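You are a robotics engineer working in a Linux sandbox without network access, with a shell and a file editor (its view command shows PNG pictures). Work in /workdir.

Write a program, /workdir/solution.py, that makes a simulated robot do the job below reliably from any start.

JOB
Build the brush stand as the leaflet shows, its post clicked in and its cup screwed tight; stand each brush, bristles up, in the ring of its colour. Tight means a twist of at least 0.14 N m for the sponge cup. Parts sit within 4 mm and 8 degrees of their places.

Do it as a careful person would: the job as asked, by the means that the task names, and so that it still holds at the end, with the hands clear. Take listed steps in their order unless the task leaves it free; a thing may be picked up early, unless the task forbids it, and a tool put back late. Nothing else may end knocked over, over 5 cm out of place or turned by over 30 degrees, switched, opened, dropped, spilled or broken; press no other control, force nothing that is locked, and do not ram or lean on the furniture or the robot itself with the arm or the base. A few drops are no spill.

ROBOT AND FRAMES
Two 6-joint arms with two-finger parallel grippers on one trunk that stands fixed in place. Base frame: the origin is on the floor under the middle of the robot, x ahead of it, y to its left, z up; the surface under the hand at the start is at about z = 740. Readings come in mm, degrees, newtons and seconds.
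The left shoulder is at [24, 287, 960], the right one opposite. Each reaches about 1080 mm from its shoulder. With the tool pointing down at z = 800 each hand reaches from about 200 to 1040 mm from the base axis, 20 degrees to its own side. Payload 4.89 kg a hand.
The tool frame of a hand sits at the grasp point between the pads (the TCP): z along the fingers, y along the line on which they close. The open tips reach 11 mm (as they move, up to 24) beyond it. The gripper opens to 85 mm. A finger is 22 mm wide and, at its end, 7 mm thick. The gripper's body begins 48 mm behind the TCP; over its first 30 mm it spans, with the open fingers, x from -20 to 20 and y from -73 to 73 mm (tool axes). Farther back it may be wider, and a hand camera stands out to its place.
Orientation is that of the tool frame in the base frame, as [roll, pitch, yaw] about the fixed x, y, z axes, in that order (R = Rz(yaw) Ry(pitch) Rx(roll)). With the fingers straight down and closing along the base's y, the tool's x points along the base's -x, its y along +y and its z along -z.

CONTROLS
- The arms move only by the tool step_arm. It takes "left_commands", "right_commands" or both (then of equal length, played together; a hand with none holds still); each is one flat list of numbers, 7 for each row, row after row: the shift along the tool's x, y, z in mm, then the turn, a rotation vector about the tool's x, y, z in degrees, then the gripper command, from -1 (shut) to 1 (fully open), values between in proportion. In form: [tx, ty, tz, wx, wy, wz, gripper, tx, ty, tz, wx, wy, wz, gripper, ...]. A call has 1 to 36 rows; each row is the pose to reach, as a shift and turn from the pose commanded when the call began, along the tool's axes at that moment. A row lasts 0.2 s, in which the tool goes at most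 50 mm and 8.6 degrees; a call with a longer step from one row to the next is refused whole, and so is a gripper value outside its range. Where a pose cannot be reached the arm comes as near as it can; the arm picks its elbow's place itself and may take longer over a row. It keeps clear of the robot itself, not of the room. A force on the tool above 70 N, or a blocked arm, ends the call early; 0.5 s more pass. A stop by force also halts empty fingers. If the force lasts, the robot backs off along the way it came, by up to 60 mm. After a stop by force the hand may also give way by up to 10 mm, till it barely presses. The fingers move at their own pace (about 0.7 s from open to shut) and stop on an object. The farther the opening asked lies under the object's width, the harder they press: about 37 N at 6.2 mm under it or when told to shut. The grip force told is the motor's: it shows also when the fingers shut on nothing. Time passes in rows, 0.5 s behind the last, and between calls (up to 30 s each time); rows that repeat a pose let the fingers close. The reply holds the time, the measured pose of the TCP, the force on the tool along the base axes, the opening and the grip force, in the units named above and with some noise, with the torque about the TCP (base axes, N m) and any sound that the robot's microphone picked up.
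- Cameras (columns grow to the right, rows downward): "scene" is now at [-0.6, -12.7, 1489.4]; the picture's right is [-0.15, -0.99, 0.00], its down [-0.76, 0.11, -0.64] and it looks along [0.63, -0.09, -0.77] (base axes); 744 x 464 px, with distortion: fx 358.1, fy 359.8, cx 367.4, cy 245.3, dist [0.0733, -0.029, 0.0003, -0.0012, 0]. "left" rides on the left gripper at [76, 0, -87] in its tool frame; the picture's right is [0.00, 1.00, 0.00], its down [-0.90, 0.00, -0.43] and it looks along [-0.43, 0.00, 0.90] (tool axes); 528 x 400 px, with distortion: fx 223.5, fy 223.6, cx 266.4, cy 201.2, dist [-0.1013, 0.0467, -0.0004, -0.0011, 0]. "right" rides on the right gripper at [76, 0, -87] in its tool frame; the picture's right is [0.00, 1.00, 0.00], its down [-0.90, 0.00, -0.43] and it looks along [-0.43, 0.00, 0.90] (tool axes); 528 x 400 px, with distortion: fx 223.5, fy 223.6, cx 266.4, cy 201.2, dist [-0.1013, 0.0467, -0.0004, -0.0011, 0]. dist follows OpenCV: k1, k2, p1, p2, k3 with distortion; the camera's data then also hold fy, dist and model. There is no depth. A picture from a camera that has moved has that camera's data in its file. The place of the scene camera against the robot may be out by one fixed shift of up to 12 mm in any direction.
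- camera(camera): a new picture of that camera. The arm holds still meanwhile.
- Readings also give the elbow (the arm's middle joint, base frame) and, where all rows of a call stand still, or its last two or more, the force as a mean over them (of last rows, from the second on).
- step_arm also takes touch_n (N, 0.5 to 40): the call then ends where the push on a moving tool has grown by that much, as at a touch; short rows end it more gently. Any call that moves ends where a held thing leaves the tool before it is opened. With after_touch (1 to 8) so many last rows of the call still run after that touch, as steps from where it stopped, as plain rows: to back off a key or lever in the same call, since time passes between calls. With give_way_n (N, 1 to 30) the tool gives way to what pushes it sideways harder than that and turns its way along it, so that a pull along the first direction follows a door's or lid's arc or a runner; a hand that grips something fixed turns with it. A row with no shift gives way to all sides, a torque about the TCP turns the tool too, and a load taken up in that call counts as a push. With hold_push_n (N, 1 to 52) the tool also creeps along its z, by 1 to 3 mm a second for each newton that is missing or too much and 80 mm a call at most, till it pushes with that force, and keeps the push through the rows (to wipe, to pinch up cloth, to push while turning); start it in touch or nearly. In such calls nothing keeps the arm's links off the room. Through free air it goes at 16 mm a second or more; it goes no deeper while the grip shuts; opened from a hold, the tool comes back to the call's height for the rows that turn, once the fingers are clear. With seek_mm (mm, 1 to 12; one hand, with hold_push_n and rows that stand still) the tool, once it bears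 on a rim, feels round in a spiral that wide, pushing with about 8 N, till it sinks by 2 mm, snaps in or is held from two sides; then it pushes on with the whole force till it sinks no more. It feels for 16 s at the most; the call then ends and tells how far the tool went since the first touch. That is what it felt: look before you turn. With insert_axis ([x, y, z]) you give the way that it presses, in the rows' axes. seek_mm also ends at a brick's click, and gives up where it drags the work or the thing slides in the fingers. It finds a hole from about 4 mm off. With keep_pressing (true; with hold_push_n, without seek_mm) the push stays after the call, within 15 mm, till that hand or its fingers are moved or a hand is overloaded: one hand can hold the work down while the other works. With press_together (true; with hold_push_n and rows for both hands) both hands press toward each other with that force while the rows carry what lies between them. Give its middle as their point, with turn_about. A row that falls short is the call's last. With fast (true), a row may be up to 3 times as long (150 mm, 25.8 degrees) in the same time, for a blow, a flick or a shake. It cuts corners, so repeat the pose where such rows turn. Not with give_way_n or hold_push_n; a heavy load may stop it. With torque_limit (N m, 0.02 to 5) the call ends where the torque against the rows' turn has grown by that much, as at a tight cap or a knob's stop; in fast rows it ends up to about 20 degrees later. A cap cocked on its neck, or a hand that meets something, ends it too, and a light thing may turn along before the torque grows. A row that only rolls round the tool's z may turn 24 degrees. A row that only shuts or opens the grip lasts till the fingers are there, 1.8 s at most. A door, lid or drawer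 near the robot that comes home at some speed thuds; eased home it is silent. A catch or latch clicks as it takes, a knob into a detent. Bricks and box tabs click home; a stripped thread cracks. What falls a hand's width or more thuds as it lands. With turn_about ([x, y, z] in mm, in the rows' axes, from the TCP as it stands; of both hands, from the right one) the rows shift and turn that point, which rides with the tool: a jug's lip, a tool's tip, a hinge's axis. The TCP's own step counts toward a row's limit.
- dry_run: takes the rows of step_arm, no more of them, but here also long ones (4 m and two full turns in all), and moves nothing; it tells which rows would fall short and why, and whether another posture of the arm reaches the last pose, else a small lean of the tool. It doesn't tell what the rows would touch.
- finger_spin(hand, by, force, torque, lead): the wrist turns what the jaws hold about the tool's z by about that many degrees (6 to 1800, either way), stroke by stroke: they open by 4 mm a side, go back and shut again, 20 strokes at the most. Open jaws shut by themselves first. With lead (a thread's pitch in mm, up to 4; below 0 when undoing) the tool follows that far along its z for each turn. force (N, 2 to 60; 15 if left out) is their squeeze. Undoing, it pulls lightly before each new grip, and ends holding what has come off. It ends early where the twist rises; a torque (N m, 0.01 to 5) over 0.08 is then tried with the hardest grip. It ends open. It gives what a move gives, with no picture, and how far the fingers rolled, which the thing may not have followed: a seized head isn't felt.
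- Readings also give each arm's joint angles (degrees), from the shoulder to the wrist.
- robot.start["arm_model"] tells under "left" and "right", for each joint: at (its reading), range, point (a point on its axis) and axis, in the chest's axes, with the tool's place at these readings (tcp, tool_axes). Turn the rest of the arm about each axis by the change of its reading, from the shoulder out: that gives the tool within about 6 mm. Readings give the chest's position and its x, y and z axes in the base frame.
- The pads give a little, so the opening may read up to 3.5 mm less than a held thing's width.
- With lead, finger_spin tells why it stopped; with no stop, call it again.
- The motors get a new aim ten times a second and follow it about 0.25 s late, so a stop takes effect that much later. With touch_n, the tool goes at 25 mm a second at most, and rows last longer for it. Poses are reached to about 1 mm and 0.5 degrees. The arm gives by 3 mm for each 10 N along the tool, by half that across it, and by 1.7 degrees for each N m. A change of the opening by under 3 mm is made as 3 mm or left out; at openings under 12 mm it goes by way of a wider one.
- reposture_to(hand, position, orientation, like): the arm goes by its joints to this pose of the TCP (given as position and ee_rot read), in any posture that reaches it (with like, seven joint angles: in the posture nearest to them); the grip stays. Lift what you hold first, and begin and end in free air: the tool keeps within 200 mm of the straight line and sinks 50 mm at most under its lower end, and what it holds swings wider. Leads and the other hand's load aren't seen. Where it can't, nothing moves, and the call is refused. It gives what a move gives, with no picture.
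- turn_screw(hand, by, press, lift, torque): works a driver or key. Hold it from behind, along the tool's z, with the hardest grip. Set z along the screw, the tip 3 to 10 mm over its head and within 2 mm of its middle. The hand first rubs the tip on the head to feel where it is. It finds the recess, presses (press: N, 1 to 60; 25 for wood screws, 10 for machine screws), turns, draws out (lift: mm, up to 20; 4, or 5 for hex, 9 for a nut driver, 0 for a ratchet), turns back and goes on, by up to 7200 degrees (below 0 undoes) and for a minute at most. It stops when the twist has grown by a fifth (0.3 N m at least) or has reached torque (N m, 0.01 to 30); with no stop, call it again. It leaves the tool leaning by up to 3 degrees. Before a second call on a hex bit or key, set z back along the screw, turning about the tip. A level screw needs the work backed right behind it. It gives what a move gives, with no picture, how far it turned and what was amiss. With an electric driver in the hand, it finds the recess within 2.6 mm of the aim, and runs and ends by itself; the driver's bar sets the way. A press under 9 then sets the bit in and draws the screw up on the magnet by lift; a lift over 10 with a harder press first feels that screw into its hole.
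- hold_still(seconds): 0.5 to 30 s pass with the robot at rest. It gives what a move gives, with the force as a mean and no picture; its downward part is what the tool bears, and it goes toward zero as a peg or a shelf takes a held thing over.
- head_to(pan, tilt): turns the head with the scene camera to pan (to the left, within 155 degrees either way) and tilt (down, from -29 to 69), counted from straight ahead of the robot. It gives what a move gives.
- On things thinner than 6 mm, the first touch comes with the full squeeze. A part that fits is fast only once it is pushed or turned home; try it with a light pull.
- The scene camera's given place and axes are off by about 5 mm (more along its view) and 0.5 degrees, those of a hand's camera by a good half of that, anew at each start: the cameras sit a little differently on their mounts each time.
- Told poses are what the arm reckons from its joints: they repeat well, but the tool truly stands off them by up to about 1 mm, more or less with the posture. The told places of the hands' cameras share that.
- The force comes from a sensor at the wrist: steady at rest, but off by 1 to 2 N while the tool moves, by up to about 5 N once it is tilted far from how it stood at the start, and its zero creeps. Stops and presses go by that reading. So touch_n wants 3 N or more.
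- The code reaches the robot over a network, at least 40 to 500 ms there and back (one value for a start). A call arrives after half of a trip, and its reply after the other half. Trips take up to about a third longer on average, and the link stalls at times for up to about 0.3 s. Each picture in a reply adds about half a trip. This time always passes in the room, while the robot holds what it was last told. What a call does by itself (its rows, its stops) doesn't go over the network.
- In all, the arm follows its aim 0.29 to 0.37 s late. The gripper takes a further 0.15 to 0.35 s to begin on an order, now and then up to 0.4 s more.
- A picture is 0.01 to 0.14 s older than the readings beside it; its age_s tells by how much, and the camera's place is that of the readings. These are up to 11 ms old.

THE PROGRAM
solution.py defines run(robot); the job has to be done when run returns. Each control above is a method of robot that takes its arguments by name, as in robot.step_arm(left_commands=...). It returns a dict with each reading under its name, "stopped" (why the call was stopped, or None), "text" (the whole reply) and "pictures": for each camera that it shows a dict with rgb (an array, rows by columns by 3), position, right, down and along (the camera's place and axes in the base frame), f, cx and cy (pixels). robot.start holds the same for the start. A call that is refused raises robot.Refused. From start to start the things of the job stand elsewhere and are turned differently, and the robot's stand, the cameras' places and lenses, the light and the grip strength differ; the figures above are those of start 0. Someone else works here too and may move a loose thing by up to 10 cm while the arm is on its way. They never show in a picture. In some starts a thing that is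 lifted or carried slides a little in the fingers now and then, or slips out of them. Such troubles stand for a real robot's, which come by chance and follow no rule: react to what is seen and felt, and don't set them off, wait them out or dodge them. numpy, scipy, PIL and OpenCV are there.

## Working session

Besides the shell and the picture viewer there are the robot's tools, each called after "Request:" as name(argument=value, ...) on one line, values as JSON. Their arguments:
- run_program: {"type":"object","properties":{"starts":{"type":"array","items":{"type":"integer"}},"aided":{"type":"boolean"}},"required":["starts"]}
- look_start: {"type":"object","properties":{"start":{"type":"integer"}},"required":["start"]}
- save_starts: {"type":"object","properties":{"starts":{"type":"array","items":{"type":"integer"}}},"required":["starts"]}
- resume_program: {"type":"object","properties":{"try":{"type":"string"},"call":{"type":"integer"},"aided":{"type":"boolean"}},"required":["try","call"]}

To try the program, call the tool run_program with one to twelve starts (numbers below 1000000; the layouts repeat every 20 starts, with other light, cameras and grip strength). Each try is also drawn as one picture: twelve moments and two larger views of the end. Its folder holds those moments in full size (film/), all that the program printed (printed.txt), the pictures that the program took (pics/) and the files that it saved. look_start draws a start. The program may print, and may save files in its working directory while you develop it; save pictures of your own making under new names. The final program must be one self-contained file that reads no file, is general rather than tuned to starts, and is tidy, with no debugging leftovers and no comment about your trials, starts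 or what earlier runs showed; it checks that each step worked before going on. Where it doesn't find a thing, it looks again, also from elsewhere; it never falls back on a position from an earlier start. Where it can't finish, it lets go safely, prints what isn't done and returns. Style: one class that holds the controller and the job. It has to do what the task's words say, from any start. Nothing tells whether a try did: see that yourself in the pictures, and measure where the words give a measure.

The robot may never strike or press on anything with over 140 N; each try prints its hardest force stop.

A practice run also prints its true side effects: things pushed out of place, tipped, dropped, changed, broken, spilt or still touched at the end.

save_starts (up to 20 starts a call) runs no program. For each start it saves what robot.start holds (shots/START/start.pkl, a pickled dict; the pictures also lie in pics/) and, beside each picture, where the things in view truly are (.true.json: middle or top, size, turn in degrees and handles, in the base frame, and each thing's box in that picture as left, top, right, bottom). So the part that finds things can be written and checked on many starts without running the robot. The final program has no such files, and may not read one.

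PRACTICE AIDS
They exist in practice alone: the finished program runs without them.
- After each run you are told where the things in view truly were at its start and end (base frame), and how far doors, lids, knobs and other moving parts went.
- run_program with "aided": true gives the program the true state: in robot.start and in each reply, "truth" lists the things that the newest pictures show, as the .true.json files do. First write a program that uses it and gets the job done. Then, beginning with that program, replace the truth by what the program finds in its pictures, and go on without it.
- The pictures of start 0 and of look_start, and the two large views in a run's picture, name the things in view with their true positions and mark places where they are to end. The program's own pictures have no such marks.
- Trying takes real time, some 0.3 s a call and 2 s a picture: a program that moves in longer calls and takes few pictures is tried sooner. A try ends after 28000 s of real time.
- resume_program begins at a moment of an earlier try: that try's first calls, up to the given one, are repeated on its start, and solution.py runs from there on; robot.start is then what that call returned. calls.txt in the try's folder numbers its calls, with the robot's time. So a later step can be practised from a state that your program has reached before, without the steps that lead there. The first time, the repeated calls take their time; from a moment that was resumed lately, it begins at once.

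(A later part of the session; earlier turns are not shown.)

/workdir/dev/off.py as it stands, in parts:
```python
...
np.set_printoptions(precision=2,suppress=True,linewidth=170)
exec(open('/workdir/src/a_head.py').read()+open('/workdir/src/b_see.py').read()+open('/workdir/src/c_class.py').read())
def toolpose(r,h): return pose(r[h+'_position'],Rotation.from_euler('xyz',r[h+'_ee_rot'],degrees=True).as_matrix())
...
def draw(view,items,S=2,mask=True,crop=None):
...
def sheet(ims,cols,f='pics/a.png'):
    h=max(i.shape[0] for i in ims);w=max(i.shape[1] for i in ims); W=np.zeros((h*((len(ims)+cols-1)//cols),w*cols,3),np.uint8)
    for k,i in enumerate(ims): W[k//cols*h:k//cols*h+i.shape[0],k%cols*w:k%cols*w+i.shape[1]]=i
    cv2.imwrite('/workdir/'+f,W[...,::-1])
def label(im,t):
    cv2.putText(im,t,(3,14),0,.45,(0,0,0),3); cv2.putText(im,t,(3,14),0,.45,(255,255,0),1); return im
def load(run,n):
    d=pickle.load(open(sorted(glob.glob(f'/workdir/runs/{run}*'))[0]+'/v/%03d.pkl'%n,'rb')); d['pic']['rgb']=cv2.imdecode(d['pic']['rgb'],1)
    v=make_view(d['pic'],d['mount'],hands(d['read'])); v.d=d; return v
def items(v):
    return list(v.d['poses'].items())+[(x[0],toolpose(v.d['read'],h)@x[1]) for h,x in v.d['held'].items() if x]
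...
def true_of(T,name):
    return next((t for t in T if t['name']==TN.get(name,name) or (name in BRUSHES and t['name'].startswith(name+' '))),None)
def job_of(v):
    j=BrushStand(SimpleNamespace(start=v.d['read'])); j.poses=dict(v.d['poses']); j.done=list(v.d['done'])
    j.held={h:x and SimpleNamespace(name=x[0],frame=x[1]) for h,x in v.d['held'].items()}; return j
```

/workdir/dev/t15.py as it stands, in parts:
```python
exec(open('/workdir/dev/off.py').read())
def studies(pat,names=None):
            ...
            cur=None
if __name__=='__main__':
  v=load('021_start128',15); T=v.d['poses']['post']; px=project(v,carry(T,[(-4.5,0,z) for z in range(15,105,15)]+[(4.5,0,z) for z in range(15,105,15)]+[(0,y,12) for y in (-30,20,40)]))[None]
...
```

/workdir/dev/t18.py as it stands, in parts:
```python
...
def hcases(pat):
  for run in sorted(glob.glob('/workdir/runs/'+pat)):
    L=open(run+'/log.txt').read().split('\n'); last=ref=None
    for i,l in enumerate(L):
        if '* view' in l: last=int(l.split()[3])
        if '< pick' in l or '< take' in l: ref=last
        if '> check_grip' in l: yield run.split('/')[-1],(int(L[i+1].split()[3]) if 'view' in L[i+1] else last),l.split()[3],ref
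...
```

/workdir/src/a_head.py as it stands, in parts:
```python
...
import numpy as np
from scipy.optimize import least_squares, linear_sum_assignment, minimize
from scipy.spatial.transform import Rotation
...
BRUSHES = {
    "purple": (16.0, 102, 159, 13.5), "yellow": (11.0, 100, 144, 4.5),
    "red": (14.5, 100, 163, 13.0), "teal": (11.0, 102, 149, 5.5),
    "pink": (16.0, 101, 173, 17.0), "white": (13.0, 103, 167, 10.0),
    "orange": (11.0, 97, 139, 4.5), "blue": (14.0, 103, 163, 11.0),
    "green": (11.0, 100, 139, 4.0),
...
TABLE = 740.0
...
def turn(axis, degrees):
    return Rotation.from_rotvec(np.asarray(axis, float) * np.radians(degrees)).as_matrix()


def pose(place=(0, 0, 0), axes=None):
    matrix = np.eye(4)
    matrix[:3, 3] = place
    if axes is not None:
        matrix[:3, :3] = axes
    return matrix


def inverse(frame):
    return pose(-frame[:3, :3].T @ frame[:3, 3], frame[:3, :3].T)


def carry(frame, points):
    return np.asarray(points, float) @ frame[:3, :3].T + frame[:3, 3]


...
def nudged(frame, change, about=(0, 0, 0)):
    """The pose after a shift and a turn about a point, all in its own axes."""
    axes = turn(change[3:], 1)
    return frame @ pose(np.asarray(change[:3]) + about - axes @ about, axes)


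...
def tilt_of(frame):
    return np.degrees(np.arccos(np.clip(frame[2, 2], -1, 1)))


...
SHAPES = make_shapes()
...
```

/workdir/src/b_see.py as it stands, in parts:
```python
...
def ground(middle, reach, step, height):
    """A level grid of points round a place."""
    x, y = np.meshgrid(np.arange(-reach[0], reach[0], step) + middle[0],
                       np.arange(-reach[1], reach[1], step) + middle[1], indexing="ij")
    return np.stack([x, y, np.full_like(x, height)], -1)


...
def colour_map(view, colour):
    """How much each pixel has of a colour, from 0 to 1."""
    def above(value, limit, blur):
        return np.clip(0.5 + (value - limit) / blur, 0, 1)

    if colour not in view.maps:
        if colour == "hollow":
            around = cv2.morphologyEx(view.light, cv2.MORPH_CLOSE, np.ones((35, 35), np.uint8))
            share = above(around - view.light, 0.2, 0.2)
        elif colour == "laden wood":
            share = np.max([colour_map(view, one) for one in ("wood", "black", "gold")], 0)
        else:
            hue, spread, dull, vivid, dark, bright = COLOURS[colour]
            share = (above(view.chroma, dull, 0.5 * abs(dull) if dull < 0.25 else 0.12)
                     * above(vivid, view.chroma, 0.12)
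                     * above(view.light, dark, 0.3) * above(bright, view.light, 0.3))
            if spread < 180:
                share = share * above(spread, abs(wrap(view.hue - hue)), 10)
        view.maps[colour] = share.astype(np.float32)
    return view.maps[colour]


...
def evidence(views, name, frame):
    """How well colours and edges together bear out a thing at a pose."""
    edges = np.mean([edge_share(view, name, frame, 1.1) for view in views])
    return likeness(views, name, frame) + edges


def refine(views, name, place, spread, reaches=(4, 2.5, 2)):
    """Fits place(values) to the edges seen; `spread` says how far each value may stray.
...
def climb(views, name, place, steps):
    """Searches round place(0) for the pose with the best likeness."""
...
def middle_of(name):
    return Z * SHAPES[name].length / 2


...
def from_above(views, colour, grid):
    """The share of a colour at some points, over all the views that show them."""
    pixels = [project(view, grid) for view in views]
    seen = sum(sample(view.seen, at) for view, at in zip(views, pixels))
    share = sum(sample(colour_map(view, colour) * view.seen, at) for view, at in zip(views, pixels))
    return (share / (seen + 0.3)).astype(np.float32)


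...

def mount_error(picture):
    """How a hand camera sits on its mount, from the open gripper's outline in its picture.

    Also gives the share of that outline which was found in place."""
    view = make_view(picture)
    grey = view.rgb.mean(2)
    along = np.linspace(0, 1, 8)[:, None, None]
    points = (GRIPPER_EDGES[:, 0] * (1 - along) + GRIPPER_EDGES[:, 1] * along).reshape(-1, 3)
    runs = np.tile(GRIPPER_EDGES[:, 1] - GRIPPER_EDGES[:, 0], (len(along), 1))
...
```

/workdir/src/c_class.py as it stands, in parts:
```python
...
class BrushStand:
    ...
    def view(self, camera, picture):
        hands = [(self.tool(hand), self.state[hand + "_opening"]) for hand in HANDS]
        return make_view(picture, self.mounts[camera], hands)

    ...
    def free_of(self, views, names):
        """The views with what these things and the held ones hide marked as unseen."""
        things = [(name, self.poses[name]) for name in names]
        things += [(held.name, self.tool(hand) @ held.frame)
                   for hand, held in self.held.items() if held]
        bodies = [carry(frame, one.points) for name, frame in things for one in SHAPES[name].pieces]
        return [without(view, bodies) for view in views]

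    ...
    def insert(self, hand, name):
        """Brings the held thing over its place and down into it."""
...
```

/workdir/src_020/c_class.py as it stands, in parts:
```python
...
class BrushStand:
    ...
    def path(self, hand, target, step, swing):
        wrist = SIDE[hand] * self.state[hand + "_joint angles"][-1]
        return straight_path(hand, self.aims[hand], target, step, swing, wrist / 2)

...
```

Request:
run_program(starts=[140,142,143,146,147,151,152,156], aided=true)

```text
start 140: the program ran to its end; ended at 940 s after 650 calls; force stops 0; side effects: none; picture: runs/024_start140/film.png
truly, at the start (base frame, mm): black sleeve middle [475.0, 265.0, 774.0], turned -143.0 degrees; guide disc middle [630.0, 183.0, 766.0], turned -90.0 degrees; gold sleeve middle [521.0, 113.0, 776.0], turned -90.0 degrees; blending egg middle [463.0, 113.0, 783.0], turned -90.0 degrees; pink powder brush middle [650.0, -292.0, 832.0], turned -86.0 degrees; teal crease brush middle [496.0, -242.0, 820.0], turned -86.0 degrees; red blush brush middle [571.0, -237.0, 828.0], turned -86.0 degrees; yellow shadow brush middle [504.0, -362.0, 818.0], turned -86.0 degrees; purple buffing brush middle [579.0, -357.0, 826.0], turned -86.0 degrees; green brow brush middle [575.0, -297.0, 816.0], turned -86.0 degrees; blue contour brush middle [654.0, -352.0, 828.0], turned -86.0 degrees; orange smudge brush middle [500.0, -302.0, 816.0], turned -86.0 degrees; white highlight brush middle [645.0, -232.0, 830.0], turned -86.0 degrees; gold post middle [525.0, 261.0, 805.0], turned -90.0 degrees; sponge cup middle [495.0, 178.0, 769.0], turned -90.0 degrees; brush block middle [574.0, -297.0, 758.0], turned -86.0 degrees
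truly, at the end (base frame, mm): guide disc middle [576.0, -50.0, 808.0], turned -88.0 degrees; gold sleeve middle [571.0, -50.0, 838.0], turned -103.0 degrees; blending egg middle [571.0, -51.0, 905.0], turned -91.0 degrees; pink powder brush middle [516.0, -30.0, 832.0], turned -39.0 degrees; teal crease brush middle [542.0, 1.0, 820.0], turned -108.0 degrees; red blush brush middle [621.0, 71.0, 792.0], turned -23.0 degrees; yellow shadow brush middle [569.0, -293.0, 782.0], turned 121.0 degrees; purple buffing brush middle [629.0, -44.0, 826.0], turned -90.0 degrees; green brow brush middle [618.0, -88.0, 816.0], turned -24.0 degrees; blue contour brush middle [583.0, -109.0, 828.0], turned 4.0 degrees; orange smudge brush middle [542.0, -103.0, 816.0], turned 36.0 degrees; white highlight brush middle [515.0, -71.0, 830.0], turned 2.0 degrees; sponge cup middle [572.0, -50.0, 872.0], turned -148.0 degrees; brush block middle [575.0, -297.0, 758.0], turned -86.0 degrees; parts board middle [578.0, 183.0, 748.0], turned -90.0 degrees
purple from [ 59.  -0. 172.] to [58.  8. 86.] tilt 6
yellow from [ -65. -301.  209.] to [  -3. -242.   42.] tilt 89
red from [  8.  42. 210.] to [ 49. 122.  52.] tilt 110
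teal from [-32.  51. 106.] to [-30.  52.  80.] tilt 0
real 527 cpu 50

start 142: the program ran to its end; ended at 905 s after 521 calls; force stops 0; side effects: none; picture: runs/024_start142/film.png
truly, at the start (base frame, mm): black sleeve middle [416.0, 342.0, 774.0], turned -166.0 degrees; guide disc middle [586.0, 260.0, 766.0], turned -88.0 degrees; gold sleeve middle [397.0, 244.0, 776.0], turned 68.0 degrees; blending egg middle [420.0, 185.0, 783.0], turned -88.0 degrees; pink powder brush middle [590.0, -223.0, 832.0], turned -87.0 degrees; teal crease brush middle [437.0, -171.0, 820.0], turned -87.0 degrees; red blush brush middle [512.0, -167.0, 828.0], turned -87.0 degrees; yellow shadow brush middle [444.0, -291.0, 818.0], turned -87.0 degrees; purple buffing brush middle [519.0, -287.0, 826.0], turned -87.0 degrees; green brow brush middle [515.0, -227.0, 816.0], turned -87.0 degrees; blue contour brush middle [594.0, -282.0, 828.0], turned -87.0 degrees; orange smudge brush middle [440.0, -231.0, 816.0], turned -87.0 degrees; white highlight brush middle [587.0, -163.0, 830.0], turned -87.0 degrees; gold post middle [479.0, 335.0, 805.0], turned -88.0 degrees; sponge cup middle [451.0, 251.0, 769.0], turned -88.0 degrees; brush block middle [515.0, -227.0, 758.0], turned -87.0 degrees
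truly, at the end (base frame, mm): guide disc middle [527.0, -1.0, 808.0], turned -91.0 degrees; gold sleeve middle [523.0, -1.0, 838.0], turned 68.0 degrees; blending egg middle [524.0, -2.0, 906.0], turned -103.0 degrees; pink powder brush middle [505.0, 47.0, 872.0], turned -57.0 degrees; teal crease brush middle [494.0, 54.0, 821.0], turned -84.0 degrees; red blush brush middle [539.0, 58.0, 828.0], turned -18.0 degrees; yellow shadow brush middle [569.0, 38.0, 818.0], turned 134.0 degrees; purple buffing brush middle [582.0, 0.0, 826.0], turned -91.0 degrees; green brow brush middle [553.0, -150.0, 782.0], turned -166.0 degrees; blue contour brush middle [594.0, -283.0, 828.0], turned -87.0 degrees; orange smudge brush middle [440.0, -231.0, 816.0], turned -87.0 degrees; white highlight brush middle [587.0, -163.0, 830.0], turned -87.0 degrees; sponge cup middle [524.0, -2.0, 873.0], turned 79.0 degrees; marble foot middle [526.0, 0.0, 751.0], turned -90.0 degrees; brush block middle [515.0, -227.0, 758.0], turned -87.0 degrees; parts board middle [534.0, 258.0, 748.0], turned -88.0 degrees
purple from [ 60.   0. 172.] to [62.  8. 86.] tilt 6
green from [  20. -132.  189.] to [  23. -122.   70.] tilt 0
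r(f"the {self.held[hand].name} left the fingers")
RuntimeError: the pink left the fingers

real 490 cpu 41

start 143: the program ran to its end; ended at 1803 s after 1756 calls; force stops 0; side effects: none; picture: runs/024_start143/film.png
truly, at the start (base frame, mm): black sleeve middle [582.0, 180.0, 774.0], turned -113.0 degrees; guide disc middle [739.0, 257.0, 766.0], turned -99.0 degrees; gold sleeve middle [809.0, 112.0, 776.0], turned 133.0 degrees; blending egg middle [561.0, 120.0, 783.0], turned -90.0 degrees; pink powder brush middle [732.0, -304.0, 832.0], turned -89.0 degrees; teal crease brush middle [581.0, -246.0, 820.0], turned -89.0 degrees; red blush brush middle [656.0, -245.0, 828.0], turned -89.0 degrees; yellow shadow brush middle [583.0, -366.0, 818.0], turned -89.0 degrees; purple buffing brush middle [658.0, -365.0, 826.0], turned -89.0 degrees; green brow brush middle [657.0, -305.0, 816.0], turned -89.0 degrees; blue contour brush middle [733.0, -364.0, 828.0], turned -89.0 degrees; orange smudge brush middle [582.0, -306.0, 816.0], turned -89.0 degrees; white highlight brush middle [731.0, -244.0, 830.0], turned -89.0 degrees; gold post middle [623.0, 268.0, 805.0], turned -90.0 degrees; sponge cup middle [686.0, 119.0, 769.0], turned 69.0 degrees; parts board middle [676.0, 190.0, 748.0], turned -90.0 degrees
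truly, at the end (base frame, mm): guide disc middle [676.0, -50.0, 808.0], turned -91.0 degrees; gold sleeve middle [671.0, -50.0, 838.0], turned 117.0 degrees; blending egg middle [672.0, -50.0, 904.0], turned -108.0 degrees; pink powder brush middle [732.0, -305.0, 832.0], turned -89.0 degrees; teal crease brush middle [581.0, -246.0, 820.0], turned -89.0 degrees; red blush brush middle [656.0, -245.0, 828.0], turned -89.0 degrees; yellow shadow brush middle [598.0, -163.0, 763.0], turned -157.0 degrees; purple buffing brush middle [738.0, -349.0, 784.0], turned -78.0 degrees; green brow brush middle [716.0, -89.0, 816.0], turned -45.0 degrees; blue contour brush middle [733.0, -366.0, 828.0], turned -89.0 degrees; orange smudge brush middle [582.0, -306.0, 816.0], turned -89.0 degrees; white highlight brush middle [731.0, -244.0, 830.0], turned -89.0 degrees; sponge cup middle [672.0, -50.0, 872.0], turned 56.0 degrees; brush block middle [657.0, -306.0, 758.0], turned -89.0 degrees; marble foot middle [676.0, -50.0, 751.0], turned -91.0 degrees; brush stand leaflet middle [946.0, -50.0, 873.0], turned -90.0 degrees
purple from [ -14. -316.  190.] to [  67. -298.   44.] tilt 89
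Trouble: the yellow left the fingers.
Trouble: there is no free way to take the yellow.
Trouble: there is no free way to take the yellow.
Trouble: there is no free way to take the yellow.
Trouble: there is no free way to take the yellow.
Trouble: there is no free way to take the yellow.
e} could not be put in its place")
RuntimeError: the yellow could not be put in its place

real 964 cpu 193

start 146: the program ran to its end; ended at 1089 s after 642 calls; force stops 0; side effects: none; picture: runs/024_start146/film.png
truly, at the start (base frame, mm): black sleeve middle [456.0, 168.0, 774.0], turned 132.0 degrees; guide disc middle [623.0, 108.0, 766.0], turned -84.0 degrees; gold sleeve middle [438.0, 88.0, 776.0], turned -113.0 degrees; blending egg middle [465.0, 20.0, 783.0], turned -84.0 degrees; pink powder brush middle [642.0, -376.0, 832.0], turned -88.0 degrees; teal crease brush middle [490.0, -321.0, 820.0], turned -88.0 degrees; red blush brush middle [565.0, -318.0, 828.0], turned -88.0 degrees; yellow shadow brush middle [494.0, -441.0, 818.0], turned -88.0 degrees; purple buffing brush middle [569.0, -438.0, 826.0], turned -88.0 degrees; green brow brush middle [567.0, -378.0, 816.0], turned -88.0 degrees; blue contour brush middle [644.0, -436.0, 828.0], turned -88.0 degrees; orange smudge brush middle [492.0, -381.0, 816.0], turned -88.0 degrees; white highlight brush middle [640.0, -316.0, 830.0], turned -88.0 degrees; gold post middle [510.0, 174.0, 805.0], turned -84.0 degrees; sponge cup middle [489.0, 88.0, 769.0], turned -84.0 degrees; brush block middle [567.0, -379.0, 758.0], turned -88.0 degrees
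truly, at the end (base frame, mm): guide disc middle [576.0, -149.0, 808.0], turned -90.0 degrees; gold sleeve middle [572.0, -149.0, 838.0], turned -145.0 degrees; blending egg middle [572.0, -148.0, 905.0], turned -98.0 degrees; pink powder brush middle [516.0, -129.0, 832.0], turned -59.0 degrees; teal crease brush middle [525.0, -98.0, 828.0], turned -101.0 degrees; red blush brush middle [560.0, -420.0, 783.0], turned 3.0 degrees; yellow shadow brush middle [485.0, -254.0, 764.0], turned -140.0 degrees; purple buffing brush middle [633.0, -149.0, 826.0], turned -59.0 degrees; green brow brush middle [618.0, -188.0, 816.0], turned -44.0 degrees; blue contour brush middle [610.0, -289.0, 800.0], turned -78.0 degrees; orange smudge brush middle [543.0, -201.0, 816.0], turned 48.0 degrees; white highlight brush middle [516.0, -170.0, 830.0], turned -14.0 degrees; sponge cup middle [572.0, -150.0, 872.0], turned -65.0 degrees; brush block middle [568.0, -379.0, 758.0], turned -89.0 degrees; parts board middle [571.0, 102.0, 748.0], turned -84.0 degrees
yellow from [ -32. -171.  210.] to [ -27. -162.  108.] tilt 0
red from [  -6. -167.  209.] to [ -14. -269.   43.] tilt 91
teal from [-30.  52. 106.] to [-49.  52.  88.] tilt 32
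blue from [  58. -230.   90.] to [  37. -137.   60.] tilt 77
real 531 cpu 50

start 147: the program ran to its end; ended at 943 s after 643 calls; force stops 0; side effects: none; picture: runs/024_start147/film.png
truly, at the start (base frame, mm): black sleeve middle [486.0, 382.0, 774.0], turned -45.0 degrees; guide disc middle [674.0, 319.0, 766.0], turned -81.0 degrees; gold sleeve middle [578.0, 233.0, 776.0], turned -81.0 degrees; blending egg middle [520.0, 224.0, 783.0], turned -81.0 degrees; pink powder brush middle [693.0, -213.0, 832.0], turned -104.0 degrees; teal crease brush middle [561.0, -119.0, 820.0], turned -104.0 degrees; red blush brush middle [634.0, -137.0, 828.0], turned -104.0 degrees; yellow shadow brush middle [533.0, -236.0, 818.0], turned -104.0 degrees; purple buffing brush middle [606.0, -254.0, 826.0], turned -104.0 degrees; green brow brush middle [620.0, -196.0, 816.0], turned -104.0 degrees; blue contour brush middle [679.0, -272.0, 828.0], turned -104.0 degrees; orange smudge brush middle [547.0, -178.0, 816.0], turned -104.0 degrees; white highlight brush middle [707.0, -155.0, 830.0], turned -104.0 degrees; gold post middle [558.0, 380.0, 805.0], turned -81.0 degrees; sponge cup middle [488.0, 315.0, 769.0], turned 125.0 degrees; parts board middle [623.0, 311.0, 748.0], turned -81.0 degrees
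truly, at the end (base frame, mm): guide disc middle [626.0, 50.0, 808.0], turned -90.0 degrees; gold sleeve middle [622.0, 50.0, 838.0], turned -96.0 degrees; blending egg middle [623.0, 50.0, 904.0], turned -84.0 degrees; pink powder brush middle [627.0, 95.0, 815.0], turned 104.0 degrees; teal crease brush middle [556.0, 172.0, 756.0], turned -112.0 degrees; red blush brush middle [632.0, 114.0, 828.0], turned -10.0 degrees; yellow shadow brush middle [668.0, 89.0, 818.0], turned -168.0 degrees; purple buffing brush middle [683.0, 50.0, 826.0], turned -59.0 degrees; green brow brush middle [560.0, -64.0, 746.0], turned 73.0 degrees; blue contour brush middle [660.0, -77.0, 801.0], turned 48.0 degrees; orange smudge brush middle [592.0, -2.0, 816.0], turned 1.0 degrees; white highlight brush middle [565.0, 29.0, 830.0], turned -60.0 degrees; sponge cup middle [622.0, 50.0, 872.0], turned -47.0 degrees; brush block middle [620.0, -196.0, 758.0], turned -104.0 degrees; parts board middle [623.0, 311.0, 748.0], turned -81.0 degrees
green from [  16. -164.  189.] to [ -63. -114.    6.] tilt 89
teal from [-33.  30. 189.] to [-66. 122.  16.] tilt 82
pink from [-56.  21. 189.] to [ 5. 45. 76.] tilt 87
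blue from [  41. -212.   90.] to [  37. -127.   61.] tilt 77
real 487 cpu 50

start 151: the program ran to its end; ended at 967 s after 661 calls; force stops 0; side effects: none; picture: runs/024_start151/film.png
truly, at the start (base frame, mm): black sleeve middle [609.0, 214.0, 774.0], turned -95.0 degrees; guide disc middle [728.0, 190.0, 766.0], turned -90.0 degrees; gold sleeve middle [586.0, 116.0, 776.0], turned 123.0 degrees; blending egg middle [553.0, 172.0, 783.0], turned 71.0 degrees; pink powder brush middle [717.0, -302.0, 832.0], turned -89.0 degrees; teal crease brush middle [566.0, -245.0, 820.0], turned -89.0 degrees; red blush brush middle [641.0, -244.0, 828.0], turned -89.0 degrees; yellow shadow brush middle [568.0, -365.0, 818.0], turned -89.0 degrees; purple buffing brush middle [643.0, -364.0, 826.0], turned -89.0 degrees; green brow brush middle [642.0, -304.0, 816.0], turned -89.0 degrees; blue contour brush middle [718.0, -362.0, 828.0], turned -89.0 degrees; orange smudge brush middle [567.0, -305.0, 816.0], turned -89.0 degrees; white highlight brush middle [716.0, -242.0, 830.0], turned -89.0 degrees; gold post middle [623.0, 268.0, 805.0], turned -90.0 degrees; sponge cup middle [551.0, 291.0, 769.0], turned 58.0 degrees; brush block middle [642.0, -304.0, 758.0], turned -89.0 degrees
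truly, at the end (base frame, mm): guide disc middle [676.0, -49.0, 808.0], turned -87.0 degrees; gold sleeve middle [672.0, -50.0, 838.0], turned 109.0 degrees; blending egg middle [671.0, -49.0, 905.0], turned 56.0 degrees; pink powder brush middle [658.0, 53.0, 803.0], turned -159.0 degrees; teal crease brush middle [636.0, 2.0, 821.0], turned -97.0 degrees; red blush brush middle [681.0, 10.0, 828.0], turned -57.0 degrees; yellow shadow brush middle [716.0, -6.0, 818.0], turned -164.0 degrees; purple buffing brush middle [627.0, -280.0, 785.0], turned 9.0 degrees; green brow brush middle [721.0, -82.0, 816.0], turned -81.0 degrees; blue contour brush middle [690.0, -107.0, 828.0], turned 57.0 degrees; orange smudge brush middle [648.0, -104.0, 816.0], turned -75.0 degrees; white highlight brush middle [616.0, -72.0, 830.0], turned -71.0 degrees; sponge cup middle [672.0, -50.0, 872.0], turned 32.0 degrees; brush block middle [644.0, -304.0, 758.0], turned -89.0 degrees; parts board middle [676.0, 190.0, 748.0], turned -90.0 degrees
purple from [ -30. -314.  189.] to [ -48. -230.   45.] tilt 89
green from [ 46. -39. 189.] to [ 46. -38.  76.] tilt 0
pink from [-56.  22. 209.] to [-11.  93.  68.] tilt 120
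white from [-57. -19.  84.] to [-57. -20.  90.] tilt 0
real 563 cpu 50

start 152: the program ran to its end; ended at 1036 s after 628 calls; force stops 0; side effects: none; picture: runs/024_start152/film.png
truly, at the start (base frame, mm): black sleeve middle [457.0, 255.0, 774.0], turned -85.0 degrees; guide disc middle [628.0, 184.0, 766.0], turned -90.0 degrees; gold sleeve middle [519.0, 115.0, 776.0], turned -90.0 degrees; blending egg middle [461.0, 115.0, 783.0], turned -90.0 degrees; pink powder brush middle [616.0, -292.0, 832.0], turned -93.0 degrees; teal crease brush middle [470.0, -224.0, 820.0], turned -93.0 degrees; red blush brush middle [545.0, -228.0, 828.0], turned -93.0 degrees; yellow shadow brush middle [463.0, -344.0, 818.0], turned -93.0 degrees; purple buffing brush middle [538.0, -348.0, 826.0], turned -93.0 degrees; green brow brush middle [541.0, -288.0, 816.0], turned -93.0 degrees; blue contour brush middle [613.0, -352.0, 828.0], turned -93.0 degrees; orange smudge brush middle [467.0, -284.0, 816.0], turned -93.0 degrees; white highlight brush middle [620.0, -232.0, 830.0], turned -93.0 degrees; gold post middle [524.0, 263.0, 805.0], turned -90.0 degrees; sponge cup middle [493.0, 180.0, 769.0], turned -90.0 degrees; brush block middle [541.0, -288.0, 758.0], turned -93.0 degrees
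truly, at the end (base frame, mm): guide disc middle [576.0, -50.0, 808.0], turned -90.0 degrees; gold sleeve middle [571.0, -49.0, 838.0], turned -97.0 degrees; blending egg middle [572.0, -48.0, 904.0], turned -91.0 degrees; pink powder brush middle [515.0, -30.0, 832.0], turned -78.0 degrees; teal crease brush middle [494.0, -144.0, 799.0], turned -13.0 degrees; red blush brush middle [473.0, -168.0, 749.0], turned 84.0 degrees; yellow shadow brush middle [512.0, -238.0, 782.0], turned -105.0 degrees; purple buffing brush middle [632.0, -49.0, 826.0], turned -49.0 degrees; green brow brush middle [618.0, -88.0, 816.0], turned -20.0 degrees; blue contour brush middle [582.0, -110.0, 828.0], turned 1.0 degrees; orange smudge brush middle [541.0, -102.0, 816.0], turned -49.0 degrees; white highlight brush middle [614.0, -171.0, 748.0], turned -100.0 degrees; sponge cup middle [571.0, -50.0, 872.0], turned 80.0 degrees; brush block middle [541.0, -288.0, 758.0], turned -93.0 degrees; parts board middle [576.0, 184.0, 748.0], turned -90.0 degrees
yellow from [ -94. -265.  210.] to [ -60. -182.   42.] tilt 89
red from [ -5. -41. 209.] to [ -99. -110.   10.] tilt 88
teal from [ -85. -117.  129.] to [-64. -95.  49.] tilt 53
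white from [  37. -163.  110.] to [  41. -121.    8.] tilt 89
real 543 cpu 49

start 156: the program ran to its end; ended at 1080 s after 725 calls; force stops 0; side effects: none; picture: runs/024_start156/film.png
truly, at the start (base frame, mm): black sleeve middle [455.0, 187.0, 774.0], turned 174.0 degrees; guide disc middle [628.0, 121.0, 766.0], turned -86.0 degrees; gold sleeve middle [525.0, 43.0, 776.0], turned -86.0 degrees; blending egg middle [467.0, 39.0, 783.0], turned -86.0 degrees; pink powder brush middle [638.0, -392.0, 832.0], turned -94.0 degrees; teal crease brush middle [493.0, -321.0, 820.0], turned -94.0 degrees; red blush brush middle [568.0, -327.0, 828.0], turned -94.0 degrees; yellow shadow brush middle [484.0, -441.0, 818.0], turned -94.0 degrees; purple buffing brush middle [559.0, -446.0, 826.0], turned -94.0 degrees; green brow brush middle [563.0, -387.0, 816.0], turned -94.0 degrees; blue contour brush middle [633.0, -452.0, 828.0], turned -94.0 degrees; orange smudge brush middle [488.0, -381.0, 816.0], turned -94.0 degrees; white highlight brush middle [642.0, -332.0, 830.0], turned -94.0 degrees; gold post middle [518.0, 191.0, 805.0], turned -86.0 degrees; sponge cup middle [494.0, 106.0, 769.0], turned -86.0 degrees; parts board middle [576.0, 117.0, 748.0], turned -86.0 degrees
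truly, at the end (base frame, mm): guide disc middle [576.0, -150.0, 808.0], turned -90.0 degrees; gold sleeve middle [571.0, -150.0, 838.0], turned -100.0 degrees; blending egg middle [572.0, -151.0, 905.0], turned -101.0 degrees; pink powder brush middle [516.0, -129.0, 832.0], turned -90.0 degrees; teal crease brush middle [490.0, -256.0, 766.0], turned -172.0 degrees; red blush brush middle [403.0, -253.0, 749.0], turned -40.0 degrees; yellow shadow brush middle [404.0, -295.0, 756.0], turned -130.0 degrees; purple buffing brush middle [674.0, -512.0, 775.0], turned -155.0 degrees; green brow brush middle [618.0, -187.0, 816.0], turned 11.0 degrees; blue contour brush middle [583.0, -209.0, 828.0], turned 12.0 degrees; orange smudge brush middle [543.0, -201.0, 816.0], turned 44.0 degrees; white highlight brush middle [515.0, -170.0, 830.0], turned 0.0 degrees; sponge cup middle [572.0, -150.0, 872.0], turned -143.0 degrees; brush block middle [574.0, -394.0, 758.0], turned -92.0 degrees; parts board middle [576.0, 117.0, 748.0], turned -86.0 degrees
purple from [ -13. -297.  127.] to [  21. -298.  104.] tilt 26
yellow from [ -46. -192.  210.] to [ -42. -184.  108.] tilt 0
red from [  7.   8. 209.] to [-170. -103.    9.] tilt 88
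teal from [ -81. -170.  189.] to [ -78. -104.   55.] tilt 78
Trouble: the pink is not where it was.
Trouble: something is in the way to the white.
real 538 cpu 56
```

```bash
cd /workdir
cat > dev/t22.py <<'EOF'
exec(open('/workdir/dev/off.py').read())
import ast
def drops(pat='024*'):
    for run in sorted(glob.glob('/workdir/runs/'+pat)):
        for l in open(run+'/log.txt'):
            if 'LANDED' in l:
                w=l.split(); t=ast.literal_eval(l[l.index('{'):l.index('}')+1])
                yield run.split('/')[-1],w[2],int(w[3]),int(w[4]),t,int(w[-1])
if __name__=='__main__':
    ims=[]
    for run,name,a,b,t,age in drops():
        for n in (b,b-1,a+1):
            v=load(run,n); t2=true_of(list(v.d['truth'].values()),name)
            if t2: t=t2; break
        ims.append(label(draw(v,[],S=1.3,mask=False,crop=(np.array(t['centre']),85)),f"{run[9:]} {name} t{t['tilt']} n{b-a+1}"))
    sheet(ims,7)
EOF
python3 dev/t22.py
```

```text
(no output)
```

View /workdir/pics/a.png

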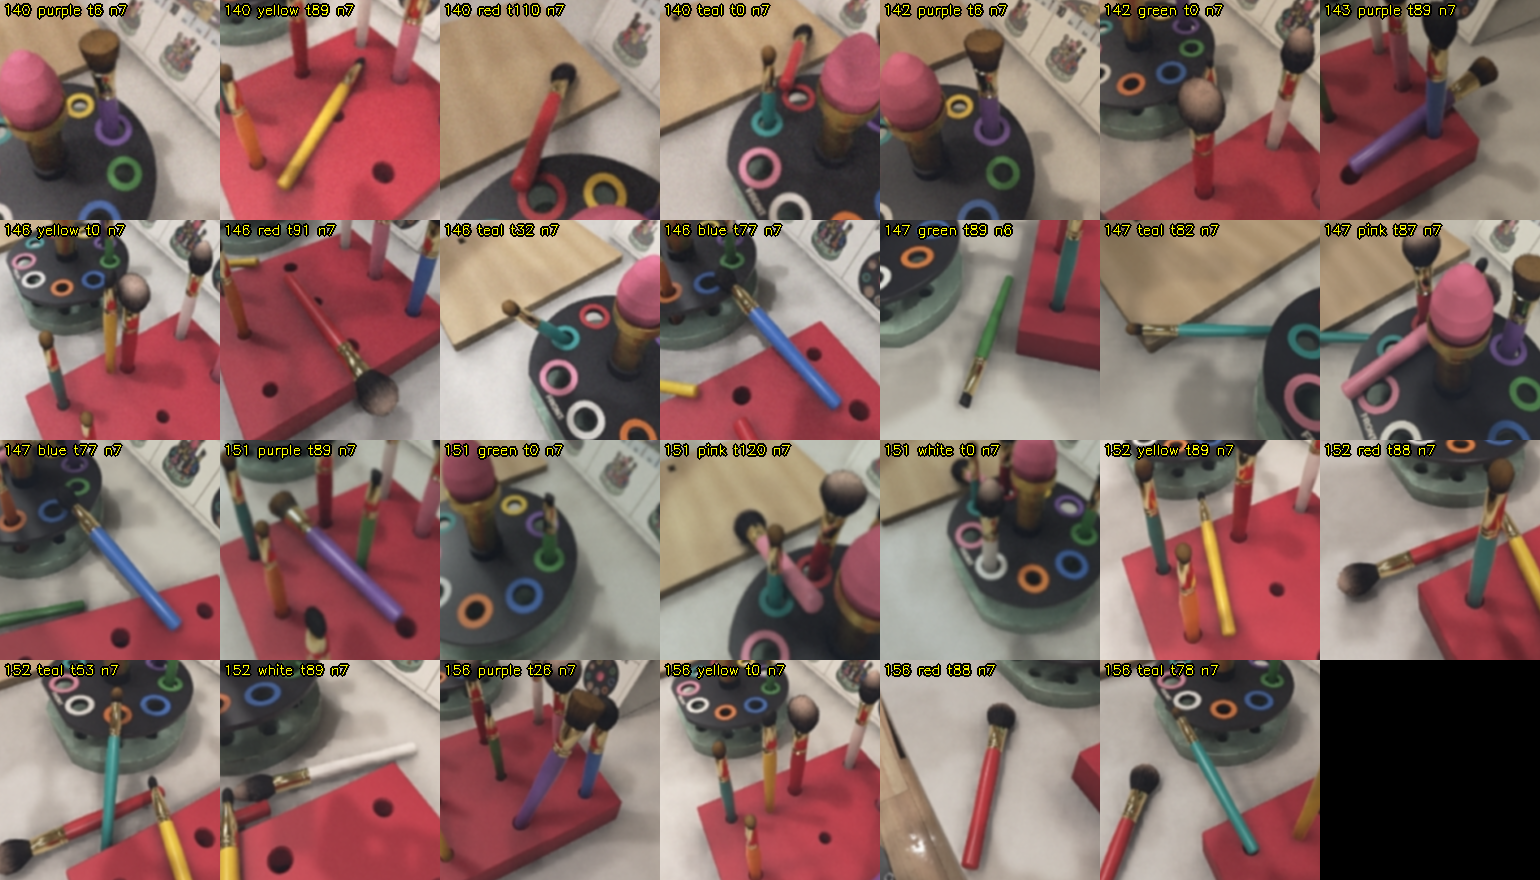

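```bash
cd /workdir && cat > /tmp/ed.py <<'EOF'
import sys; sys.path.insert(0,'/workdir/dev')
from ed import Ed
e=Ed('src/b_see.py')
e.rep('''        elif colour == "laden wood":''','''        elif colour.startswith("thin "):
            share = cv2.morphologyEx(colour_map(view, colour[5:]), cv2.MORPH_TOPHAT, np.ones((25, 25)))
        elif colour == "laden wood":''')
e.rep('''def mount_error(picture):''','''def rods(views, name, middle, reach):
    """Poses, at any slant, in which the pictures agree on thin strips of a brush's colours."""
    step, pieces = 4.0, SHAPES[name].pieces
    grid = np.stack([ground(middle, reach, step, TABLE + z) for z in np.arange(0, 200, step)], 2)
    size = np.array(grid.shape[:3])
    shares = [from_above(views, "thin " + one.colour, grid.reshape(size[0], -1, 3)).reshape(size)
              for one in pieces]
    seeds = []
    for share in shares[:2]:
        share = gaussian_filter(share, 0.8)
        peaks = np.argwhere(share == maximum_filter(share, 3))
        seeds += list(peaks[np.argsort(-share[tuple(peaks.T)])[:60]])
    rise = np.linspace(-0.999, 0.999, 900)
    angle = 2.4 * np.arange(len(rise))
    axes = np.column_stack([np.sqrt(1 - rise ** 2) * np.cos(angle),
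                            np.sqrt(1 - rise ** 2) * np.sin(angle), rise])
    tips = np.array(seeds)[:, None, None] - np.arange(8, 130, 12)[:, None, None] * axes / step
    merit = 0.0
    for one, share, count in zip(pieces, shares, (8, 4, 3)):
        for height in np.linspace(one.points[0, 2], one.points[-1, 2], count + 2)[1:-1]:
            at = np.clip(np.rint(tips + height * axes / step).astype(int), 0, size - 1)
            merit = merit + share[at[..., 0], at[..., 1], at[..., 2]]
    tips = grid[0, 0, 0] + step * tips
    ends = tips + SHAPES[name].length * axes
    merit[np.minimum(tips[..., 2], ends[..., 2]) < TABLE - 6] = 0
    frames = []
    for _ in range(6):
        best = np.unravel_index(merit.argmax(), merit.shape)
        frames.append(pointing(tips[best], axes[best[2]]))
        merit[np.linalg.norm(tips - tips[best], axis=3) + np.linalg.norm(ends - ends[best], axis=3) < 40] = 0
    return frames


def fit_rod(views, name, frame):
    """The evidence and pose of a brush that is near a pose, at any slant."""
    def moves(near):
        return lambda values: nudged(near, np.append(values, 0), middle_of(name))

    frame = climb(views, name, moves(frame), (3, 3, 6, 3, 3))[1]
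    frame = refine(views, name, moves(frame), (4, 4, 4, 4, 4))
    return evidence(views, name, frame), frame


def mount_error(picture):''')
e.save()
e=Ed('src/a_head.py')
e.rep('from scipy.optimize','from scipy.ndimage import gaussian_filter, maximum_filter\nfrom scipy.optimize')
e.rep('''def inverse(frame):''','''def pointing(place, axis):
    """The pose whose z is along an axis and whose y is level."""
    yaw, tilt = np.degrees([np.arctan2(axis[1], axis[0]), np.arccos(np.clip(axis[2], -1, 1))])
    return pose(place, turn(Z, yaw) @ turn(Y, tilt))


def inverse(frame):''')
e.save()
EOF
python3 /tmp/ed.py; cat > dev/t23.py <<'EOF'
exec(open('/workdir/dev/t22.py').read().split("if __name__")[0])
def tr(V,name,t):
    return next((x for v in V[::-1] for x in [true_of(list(v.d['truth'].values()),name)] if x),t)
def one(c):
    run,name,a,b,t,age=c; t0=time.process_time()
    V=[load(run,n) for n in range(a,b+1)]; j=job_of(V[0]); j.poses.pop(name,None)
    j.poses={k:v for k,v in j.poses.items() if v[2,3]>1}
    known=[k for k in j.poses if k in BRUSHES or k in ('egg','cup','gold sleeve')]
    W=j.free_of(V,known); out='%s %-6s t%3d'%(run[9:],name,t['tilt']); res=[]
    t1=tr(V[:4],name,t); mid=np.mean([toolpose(v.d['read'],'right')[:3,3] for v in V[:4]],0)+(65,0,0)
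    F=sorted([fit_rod(W[:4],name,f) for f in rods(W[:4],name,mid,(300,280))],key=lambda x:-x[0])
    d=[np.linalg.norm(carry(f,middle_of(name))-t1['centre']) for s,f in F]
    out+=' | far %.2f d %4.1f'%(F[0][0],d[0])+' wrong %.2f'%max([s for (s,f),dd in zip(F,d) if dd>25]+[0])
    t2=tr(V,name,t)
    F=sorted([fit_rod(W[4:],name,f) for f in rods(W[4:],name,t['centre'],(130,130))],key=lambda x:-x[0])
    d=[np.linalg.norm(carry(f,middle_of(name))-t2['centre']) for s,f in F]; s,f=F[0]; e=carry(f,middle_of(name))-t2['centre']; ax=e@f[:3,2]
    out+=' | near %.2f ax %4.1f lat %4.1f dt %4.1f'%(s,ax,np.linalg.norm(e-ax*f[:3,2]),tilt_of(f)-t2['tilt'])+' wrong %.2f'%max([s for (s,f),dd in zip(F,d) if dd>25]+[0])+' cpu %.0f'%(time.process_time()-t0)
    return out,(run,name,b,f,s)
from multiprocessing import Pool
with Pool(2) as p: R=p.map(one,list(drops()))
print(*[r[0] for r in R],sep='\n'); pickle.dump([r[1] for r in R],open('/workdir/dev/drops.pkl','wb'))
EOF
time python3 dev/t23.py
```

```text
140 purple t  6 | far 0.27 d 21.3 wrong 0.14 | near 0.25 ax -9.2 lat  7.8 dt  4.9 wrong 0.16 cpu 5
140 yellow t 89 | far 1.23 d  2.4 wrong 0.30 | near 1.37 ax  0.6 lat  0.1 dt  0.7 wrong 0.63 cpu 5
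140 red    t110 | far 0.99 d  1.8 wrong 0.00 | near 1.27 ax -0.2 lat  0.4 dt -0.2 wrong 0.44 cpu 6
140 teal   t  0 | far 0.38 d  3.5 wrong 0.15 | near 0.45 ax  2.6 lat  1.4 dt  0.8 wrong 0.16 cpu 5
142 purple t  6 | far 0.28 d  1.2 wrong 0.16 | near 0.26 ax -1.7 lat  3.1 dt -2.1 wrong 0.21 cpu 5
142 green  t  0 | far 0.68 d  2.1 wrong 0.24 | near 0.72 ax -0.8 lat  1.3 dt  0.3 wrong 0.16 cpu 5
143 purple t 89 | far 0.88 d  2.4 wrong 0.00 | near 0.92 ax  0.8 lat  1.1 dt  0.3 wrong 0.43 cpu 5
146 yellow t  0 | far 0.38 d 217.0 wrong 0.38 | near 0.68 ax  2.2 lat  0.7 dt  0.9 wrong 0.47 cpu 5
146 red    t 91 | far 0.30 d 333.4 wrong 0.30 | near 0.21 ax -48.9 lat 60.1 dt -17.8 wrong 0.21 cpu 5
146 teal   t 32 | far 0.43 d  3.5 wrong 0.25 | near 0.35 ax  1.0 lat  1.1 dt -0.2 wrong 0.17 cpu 5
146 blue   t 77 | far 1.27 d  1.7 wrong 0.00 | near 1.38 ax  1.3 lat  0.8 dt  1.4 wrong 0.00 cpu 6
147 green  t 89 | far 1.21 d  1.9 wrong 0.20 | near 1.25 ax  1.6 lat  0.7 dt  0.4 wrong 0.26 cpu 5
147 teal   t 82 | far 1.08 d  2.6 wrong 0.89 | near 1.14 ax  1.8 lat  0.8 dt  0.7 wrong 0.84 cpu 5
147 pink   t 87 | far 0.90 d 11.7 wrong 0.41 | near 1.18 ax  0.2 lat  0.5 dt -0.3 wrong 0.00 cpu 6
147 blue   t 77 | far 1.32 d  2.0 wrong 0.00 | near 1.39 ax  1.6 lat  0.5 dt  1.4 wrong 0.00 cpu 6
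151 purple t 89 | far 0.87 d  2.9 wrong 0.00 | near 1.11 ax  1.8 lat  1.6 dt  0.1 wrong 0.00 cpu 5
151 green  t  0 | far 0.35 d 13.5 wrong 0.13 | near 0.46 ax  0.1 lat  2.3 dt  2.7 wrong 0.27 cpu 5
151 pink   t120 | far 0.91 d  7.2 wrong 0.47 | near 1.09 ax  2.9 lat  0.9 dt -2.0 wrong 0.63 cpu 5
151 white  t  0 | far 0.30 d  6.4 wrong 0.24 | near 0.37 ax  4.0 lat  0.9 dt  0.9 wrong 0.17 cpu 5
152 yellow t 89 | far 1.18 d  3.0 wrong 0.24 | near 1.44 ax  1.0 lat  1.6 dt  0.6 wrong 0.00 cpu 6
152 red    t 88 | far 1.47 d  1.2 wrong 0.49 | near 1.35 ax -0.9 lat  0.8 dt -0.1 wrong 0.29 cpu 5
152 teal   t 53 | far 1.14 d  3.0 wrong 0.31 | near 1.18 ax  3.0 lat  1.7 dt  0.0 wrong 0.00 cpu 6
152 white  t 89 | far 0.19 d 221.0 wrong 0.19 | near 0.29 ax -159.8 lat 156.0 dt  8.1 wrong 0.29 cpu 5
156 purple t 26 | far 1.11 d  1.3 wrong 0.00 | near 1.16 ax -0.3 lat  0.2 dt  0.4 wrong 0.82 cpu 5
156 yellow t  0 | far 0.44 d 240.8 wrong 0.44 | near 0.99 ax -0.7 lat  0.7 dt  0.2 wrong 0.00 cpu 5
156 red    t 88 | far 1.35 d  1.5 wrong 0.18 | near 1.56 ax  1.1 lat  0.6 dt  0.2 wrong 0.29 cpu 6
156 teal   t 78 | far 1.26 d  2.6 wrong 0.00 | near 1.37 ax  2.5 lat  1.6 dt  0.5 wrong 0.00 cpu 6
real	1m20.519s
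user	2m16.330s
sys	0m7.550s
```

```bash
cd /workdir && cat > /tmp/ed.py <<'EOF'
import sys; sys.path.insert(0,'/workdir/dev')
from ed import Ed
e=Ed('src/b_see.py')
e.rep('''            share = cv2.morphologyEx(colour_map(view, colour[5:]), cv2.MORPH_TOPHAT, np.ones((25, 25)))
''','''            around = cv2.medianBlur(view.rgb.astype(np.uint8), 31)
            unlike = np.linalg.norm(np.log((view.rgb + 12) / (around + 12.0)), axis=2)
            share = colour_map(view, colour[5:]) * above(unlike, 0.2, 0.3)
''')
e.save()
EOF
python3 /tmp/ed.py; time python3 dev/t23.py
```

```text
140 purple t  6 | far 0.29 d 24.8 wrong 0.21 | near 0.25 ax -9.2 lat  7.8 dt  4.9 wrong 0.19 cpu 6
140 yellow t 89 | far 1.23 d  2.4 wrong 0.02 | near 1.37 ax  0.6 lat  0.1 dt  0.7 wrong 0.63 cpu 6
140 red    t110 | far 0.99 d  2.4 wrong 0.18 | near 1.29 ax -0.3 lat  0.4 dt -0.1 wrong 0.44 cpu 6
140 teal   t  0 | far 0.37 d  3.8 wrong 0.13 | near 0.51 ax  2.3 lat  1.3 dt  0.7 wrong 0.13 cpu 6
142 purple t  6 | far 0.20 d 53.5 wrong 0.20 | near 0.21 ax -17.8 lat 32.5 dt 50.3 wrong 0.21 cpu 6
142 green  t  0 | far 0.71 d  2.1 wrong 0.24 | near 0.66 ax -0.0 lat  1.3 dt  0.6 wrong 0.23 cpu 6
143 purple t 89 | far 0.88 d  2.1 wrong 0.00 | near 0.92 ax  0.9 lat  1.1 dt  0.2 wrong 0.00 cpu 6
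146 yellow t  0 | far 0.55 d  2.7 wrong 0.38 | near 0.74 ax -10.1 lat  0.2 dt  1.5 wrong 0.15 cpu 6
146 red    t 91 | far 0.20 d  6.2 wrong 0.00 | near 0.22 ax -0.3 lat 19.1 dt 12.8 wrong 0.02 cpu 7
146 teal   t 32 | far 0.41 d  2.3 wrong 0.15 | near 0.37 ax -3.5 lat  6.3 dt -1.6 wrong 0.15 cpu 6
146 blue   t 77 | far 1.26 d  1.5 wrong 0.00 | near 1.38 ax  1.3 lat  0.8 dt  1.4 wrong 0.00 cpu 6
147 green  t 89 | far 1.21 d  1.9 wrong 0.22 | near 1.25 ax  1.6 lat  0.7 dt  0.5 wrong 0.27 cpu 5
147 teal   t 82 | far 1.09 d  2.6 wrong 0.93 | near 1.14 ax  1.8 lat  0.8 dt  0.7 wrong 0.64 cpu 6
147 pink   t 87 | far 0.89 d 11.7 wrong 0.41 | near 1.20 ax  0.1 lat  1.4 dt -2.5 wrong 0.00 cpu 7
147 blue   t 77 | far 1.30 d  1.5 wrong 0.00 | near 1.40 ax  2.0 lat  0.4 dt  1.0 wrong 0.00 cpu 6
151 purple t 89 | far 0.85 d  3.0 wrong 0.00 | near 1.12 ax  1.8 lat  1.8 dt -0.0 wrong 0.00 cpu 6
151 green  t  0 | far 0.32 d  2.3 wrong 0.24 | near 0.53 ax  1.1 lat  0.5 dt  0.8 wrong 0.17 cpu 6
151 pink   t120 | far 0.89 d  6.4 wrong 0.52 | near 1.07 ax  2.2 lat  1.2 dt -1.8 wrong 0.48 cpu 6
151 white  t  0 | far 0.30 d 179.8 wrong 0.30 | near 0.39 ax  3.5 lat  0.3 dt  0.9 wrong 0.18 cpu 6
152 yellow t 89 | far 1.18 d  3.0 wrong 0.13 | near 1.44 ax  1.0 lat  1.6 dt  0.6 wrong 0.00 cpu 6
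152 red    t 88 | far 1.47 d  1.1 wrong 0.53 | near 1.35 ax -0.9 lat  0.9 dt  0.0 wrong 0.81 cpu 6
152 teal   t 53 | far 1.14 d  3.0 wrong 0.25 | near 1.18 ax  3.0 lat  1.7 dt  0.0 wrong 0.00 cpu 6
152 white  t 89 | far 0.61 d  2.6 wrong 0.11 | near 0.77 ax -0.2 lat  0.6 dt  0.0 wrong 0.23 cpu 6
156 purple t 26 | far 1.10 d  1.3 wrong 0.20 | near 1.14 ax  0.3 lat  0.3 dt  0.2 wrong 0.00 cpu 6
156 yellow t  0 | far 0.82 d  1.4 wrong 0.44 | near 0.99 ax -0.7 lat  0.7 dt  0.2 wrong 0.00 cpu 6
156 red    t 88 | far 1.35 d  1.5 wrong 0.34 | near 1.54 ax  1.1 lat  0.5 dt  0.1 wrong 0.00 cpu 6
156 teal   t 78 | far 1.24 d  3.0 wrong 0.00 | near 1.37 ax  2.5 lat  1.6 dt  0.5 wrong 0.00 cpu 6
real	1m32.267s
user	2m35.639s
sys	0m7.589s
```

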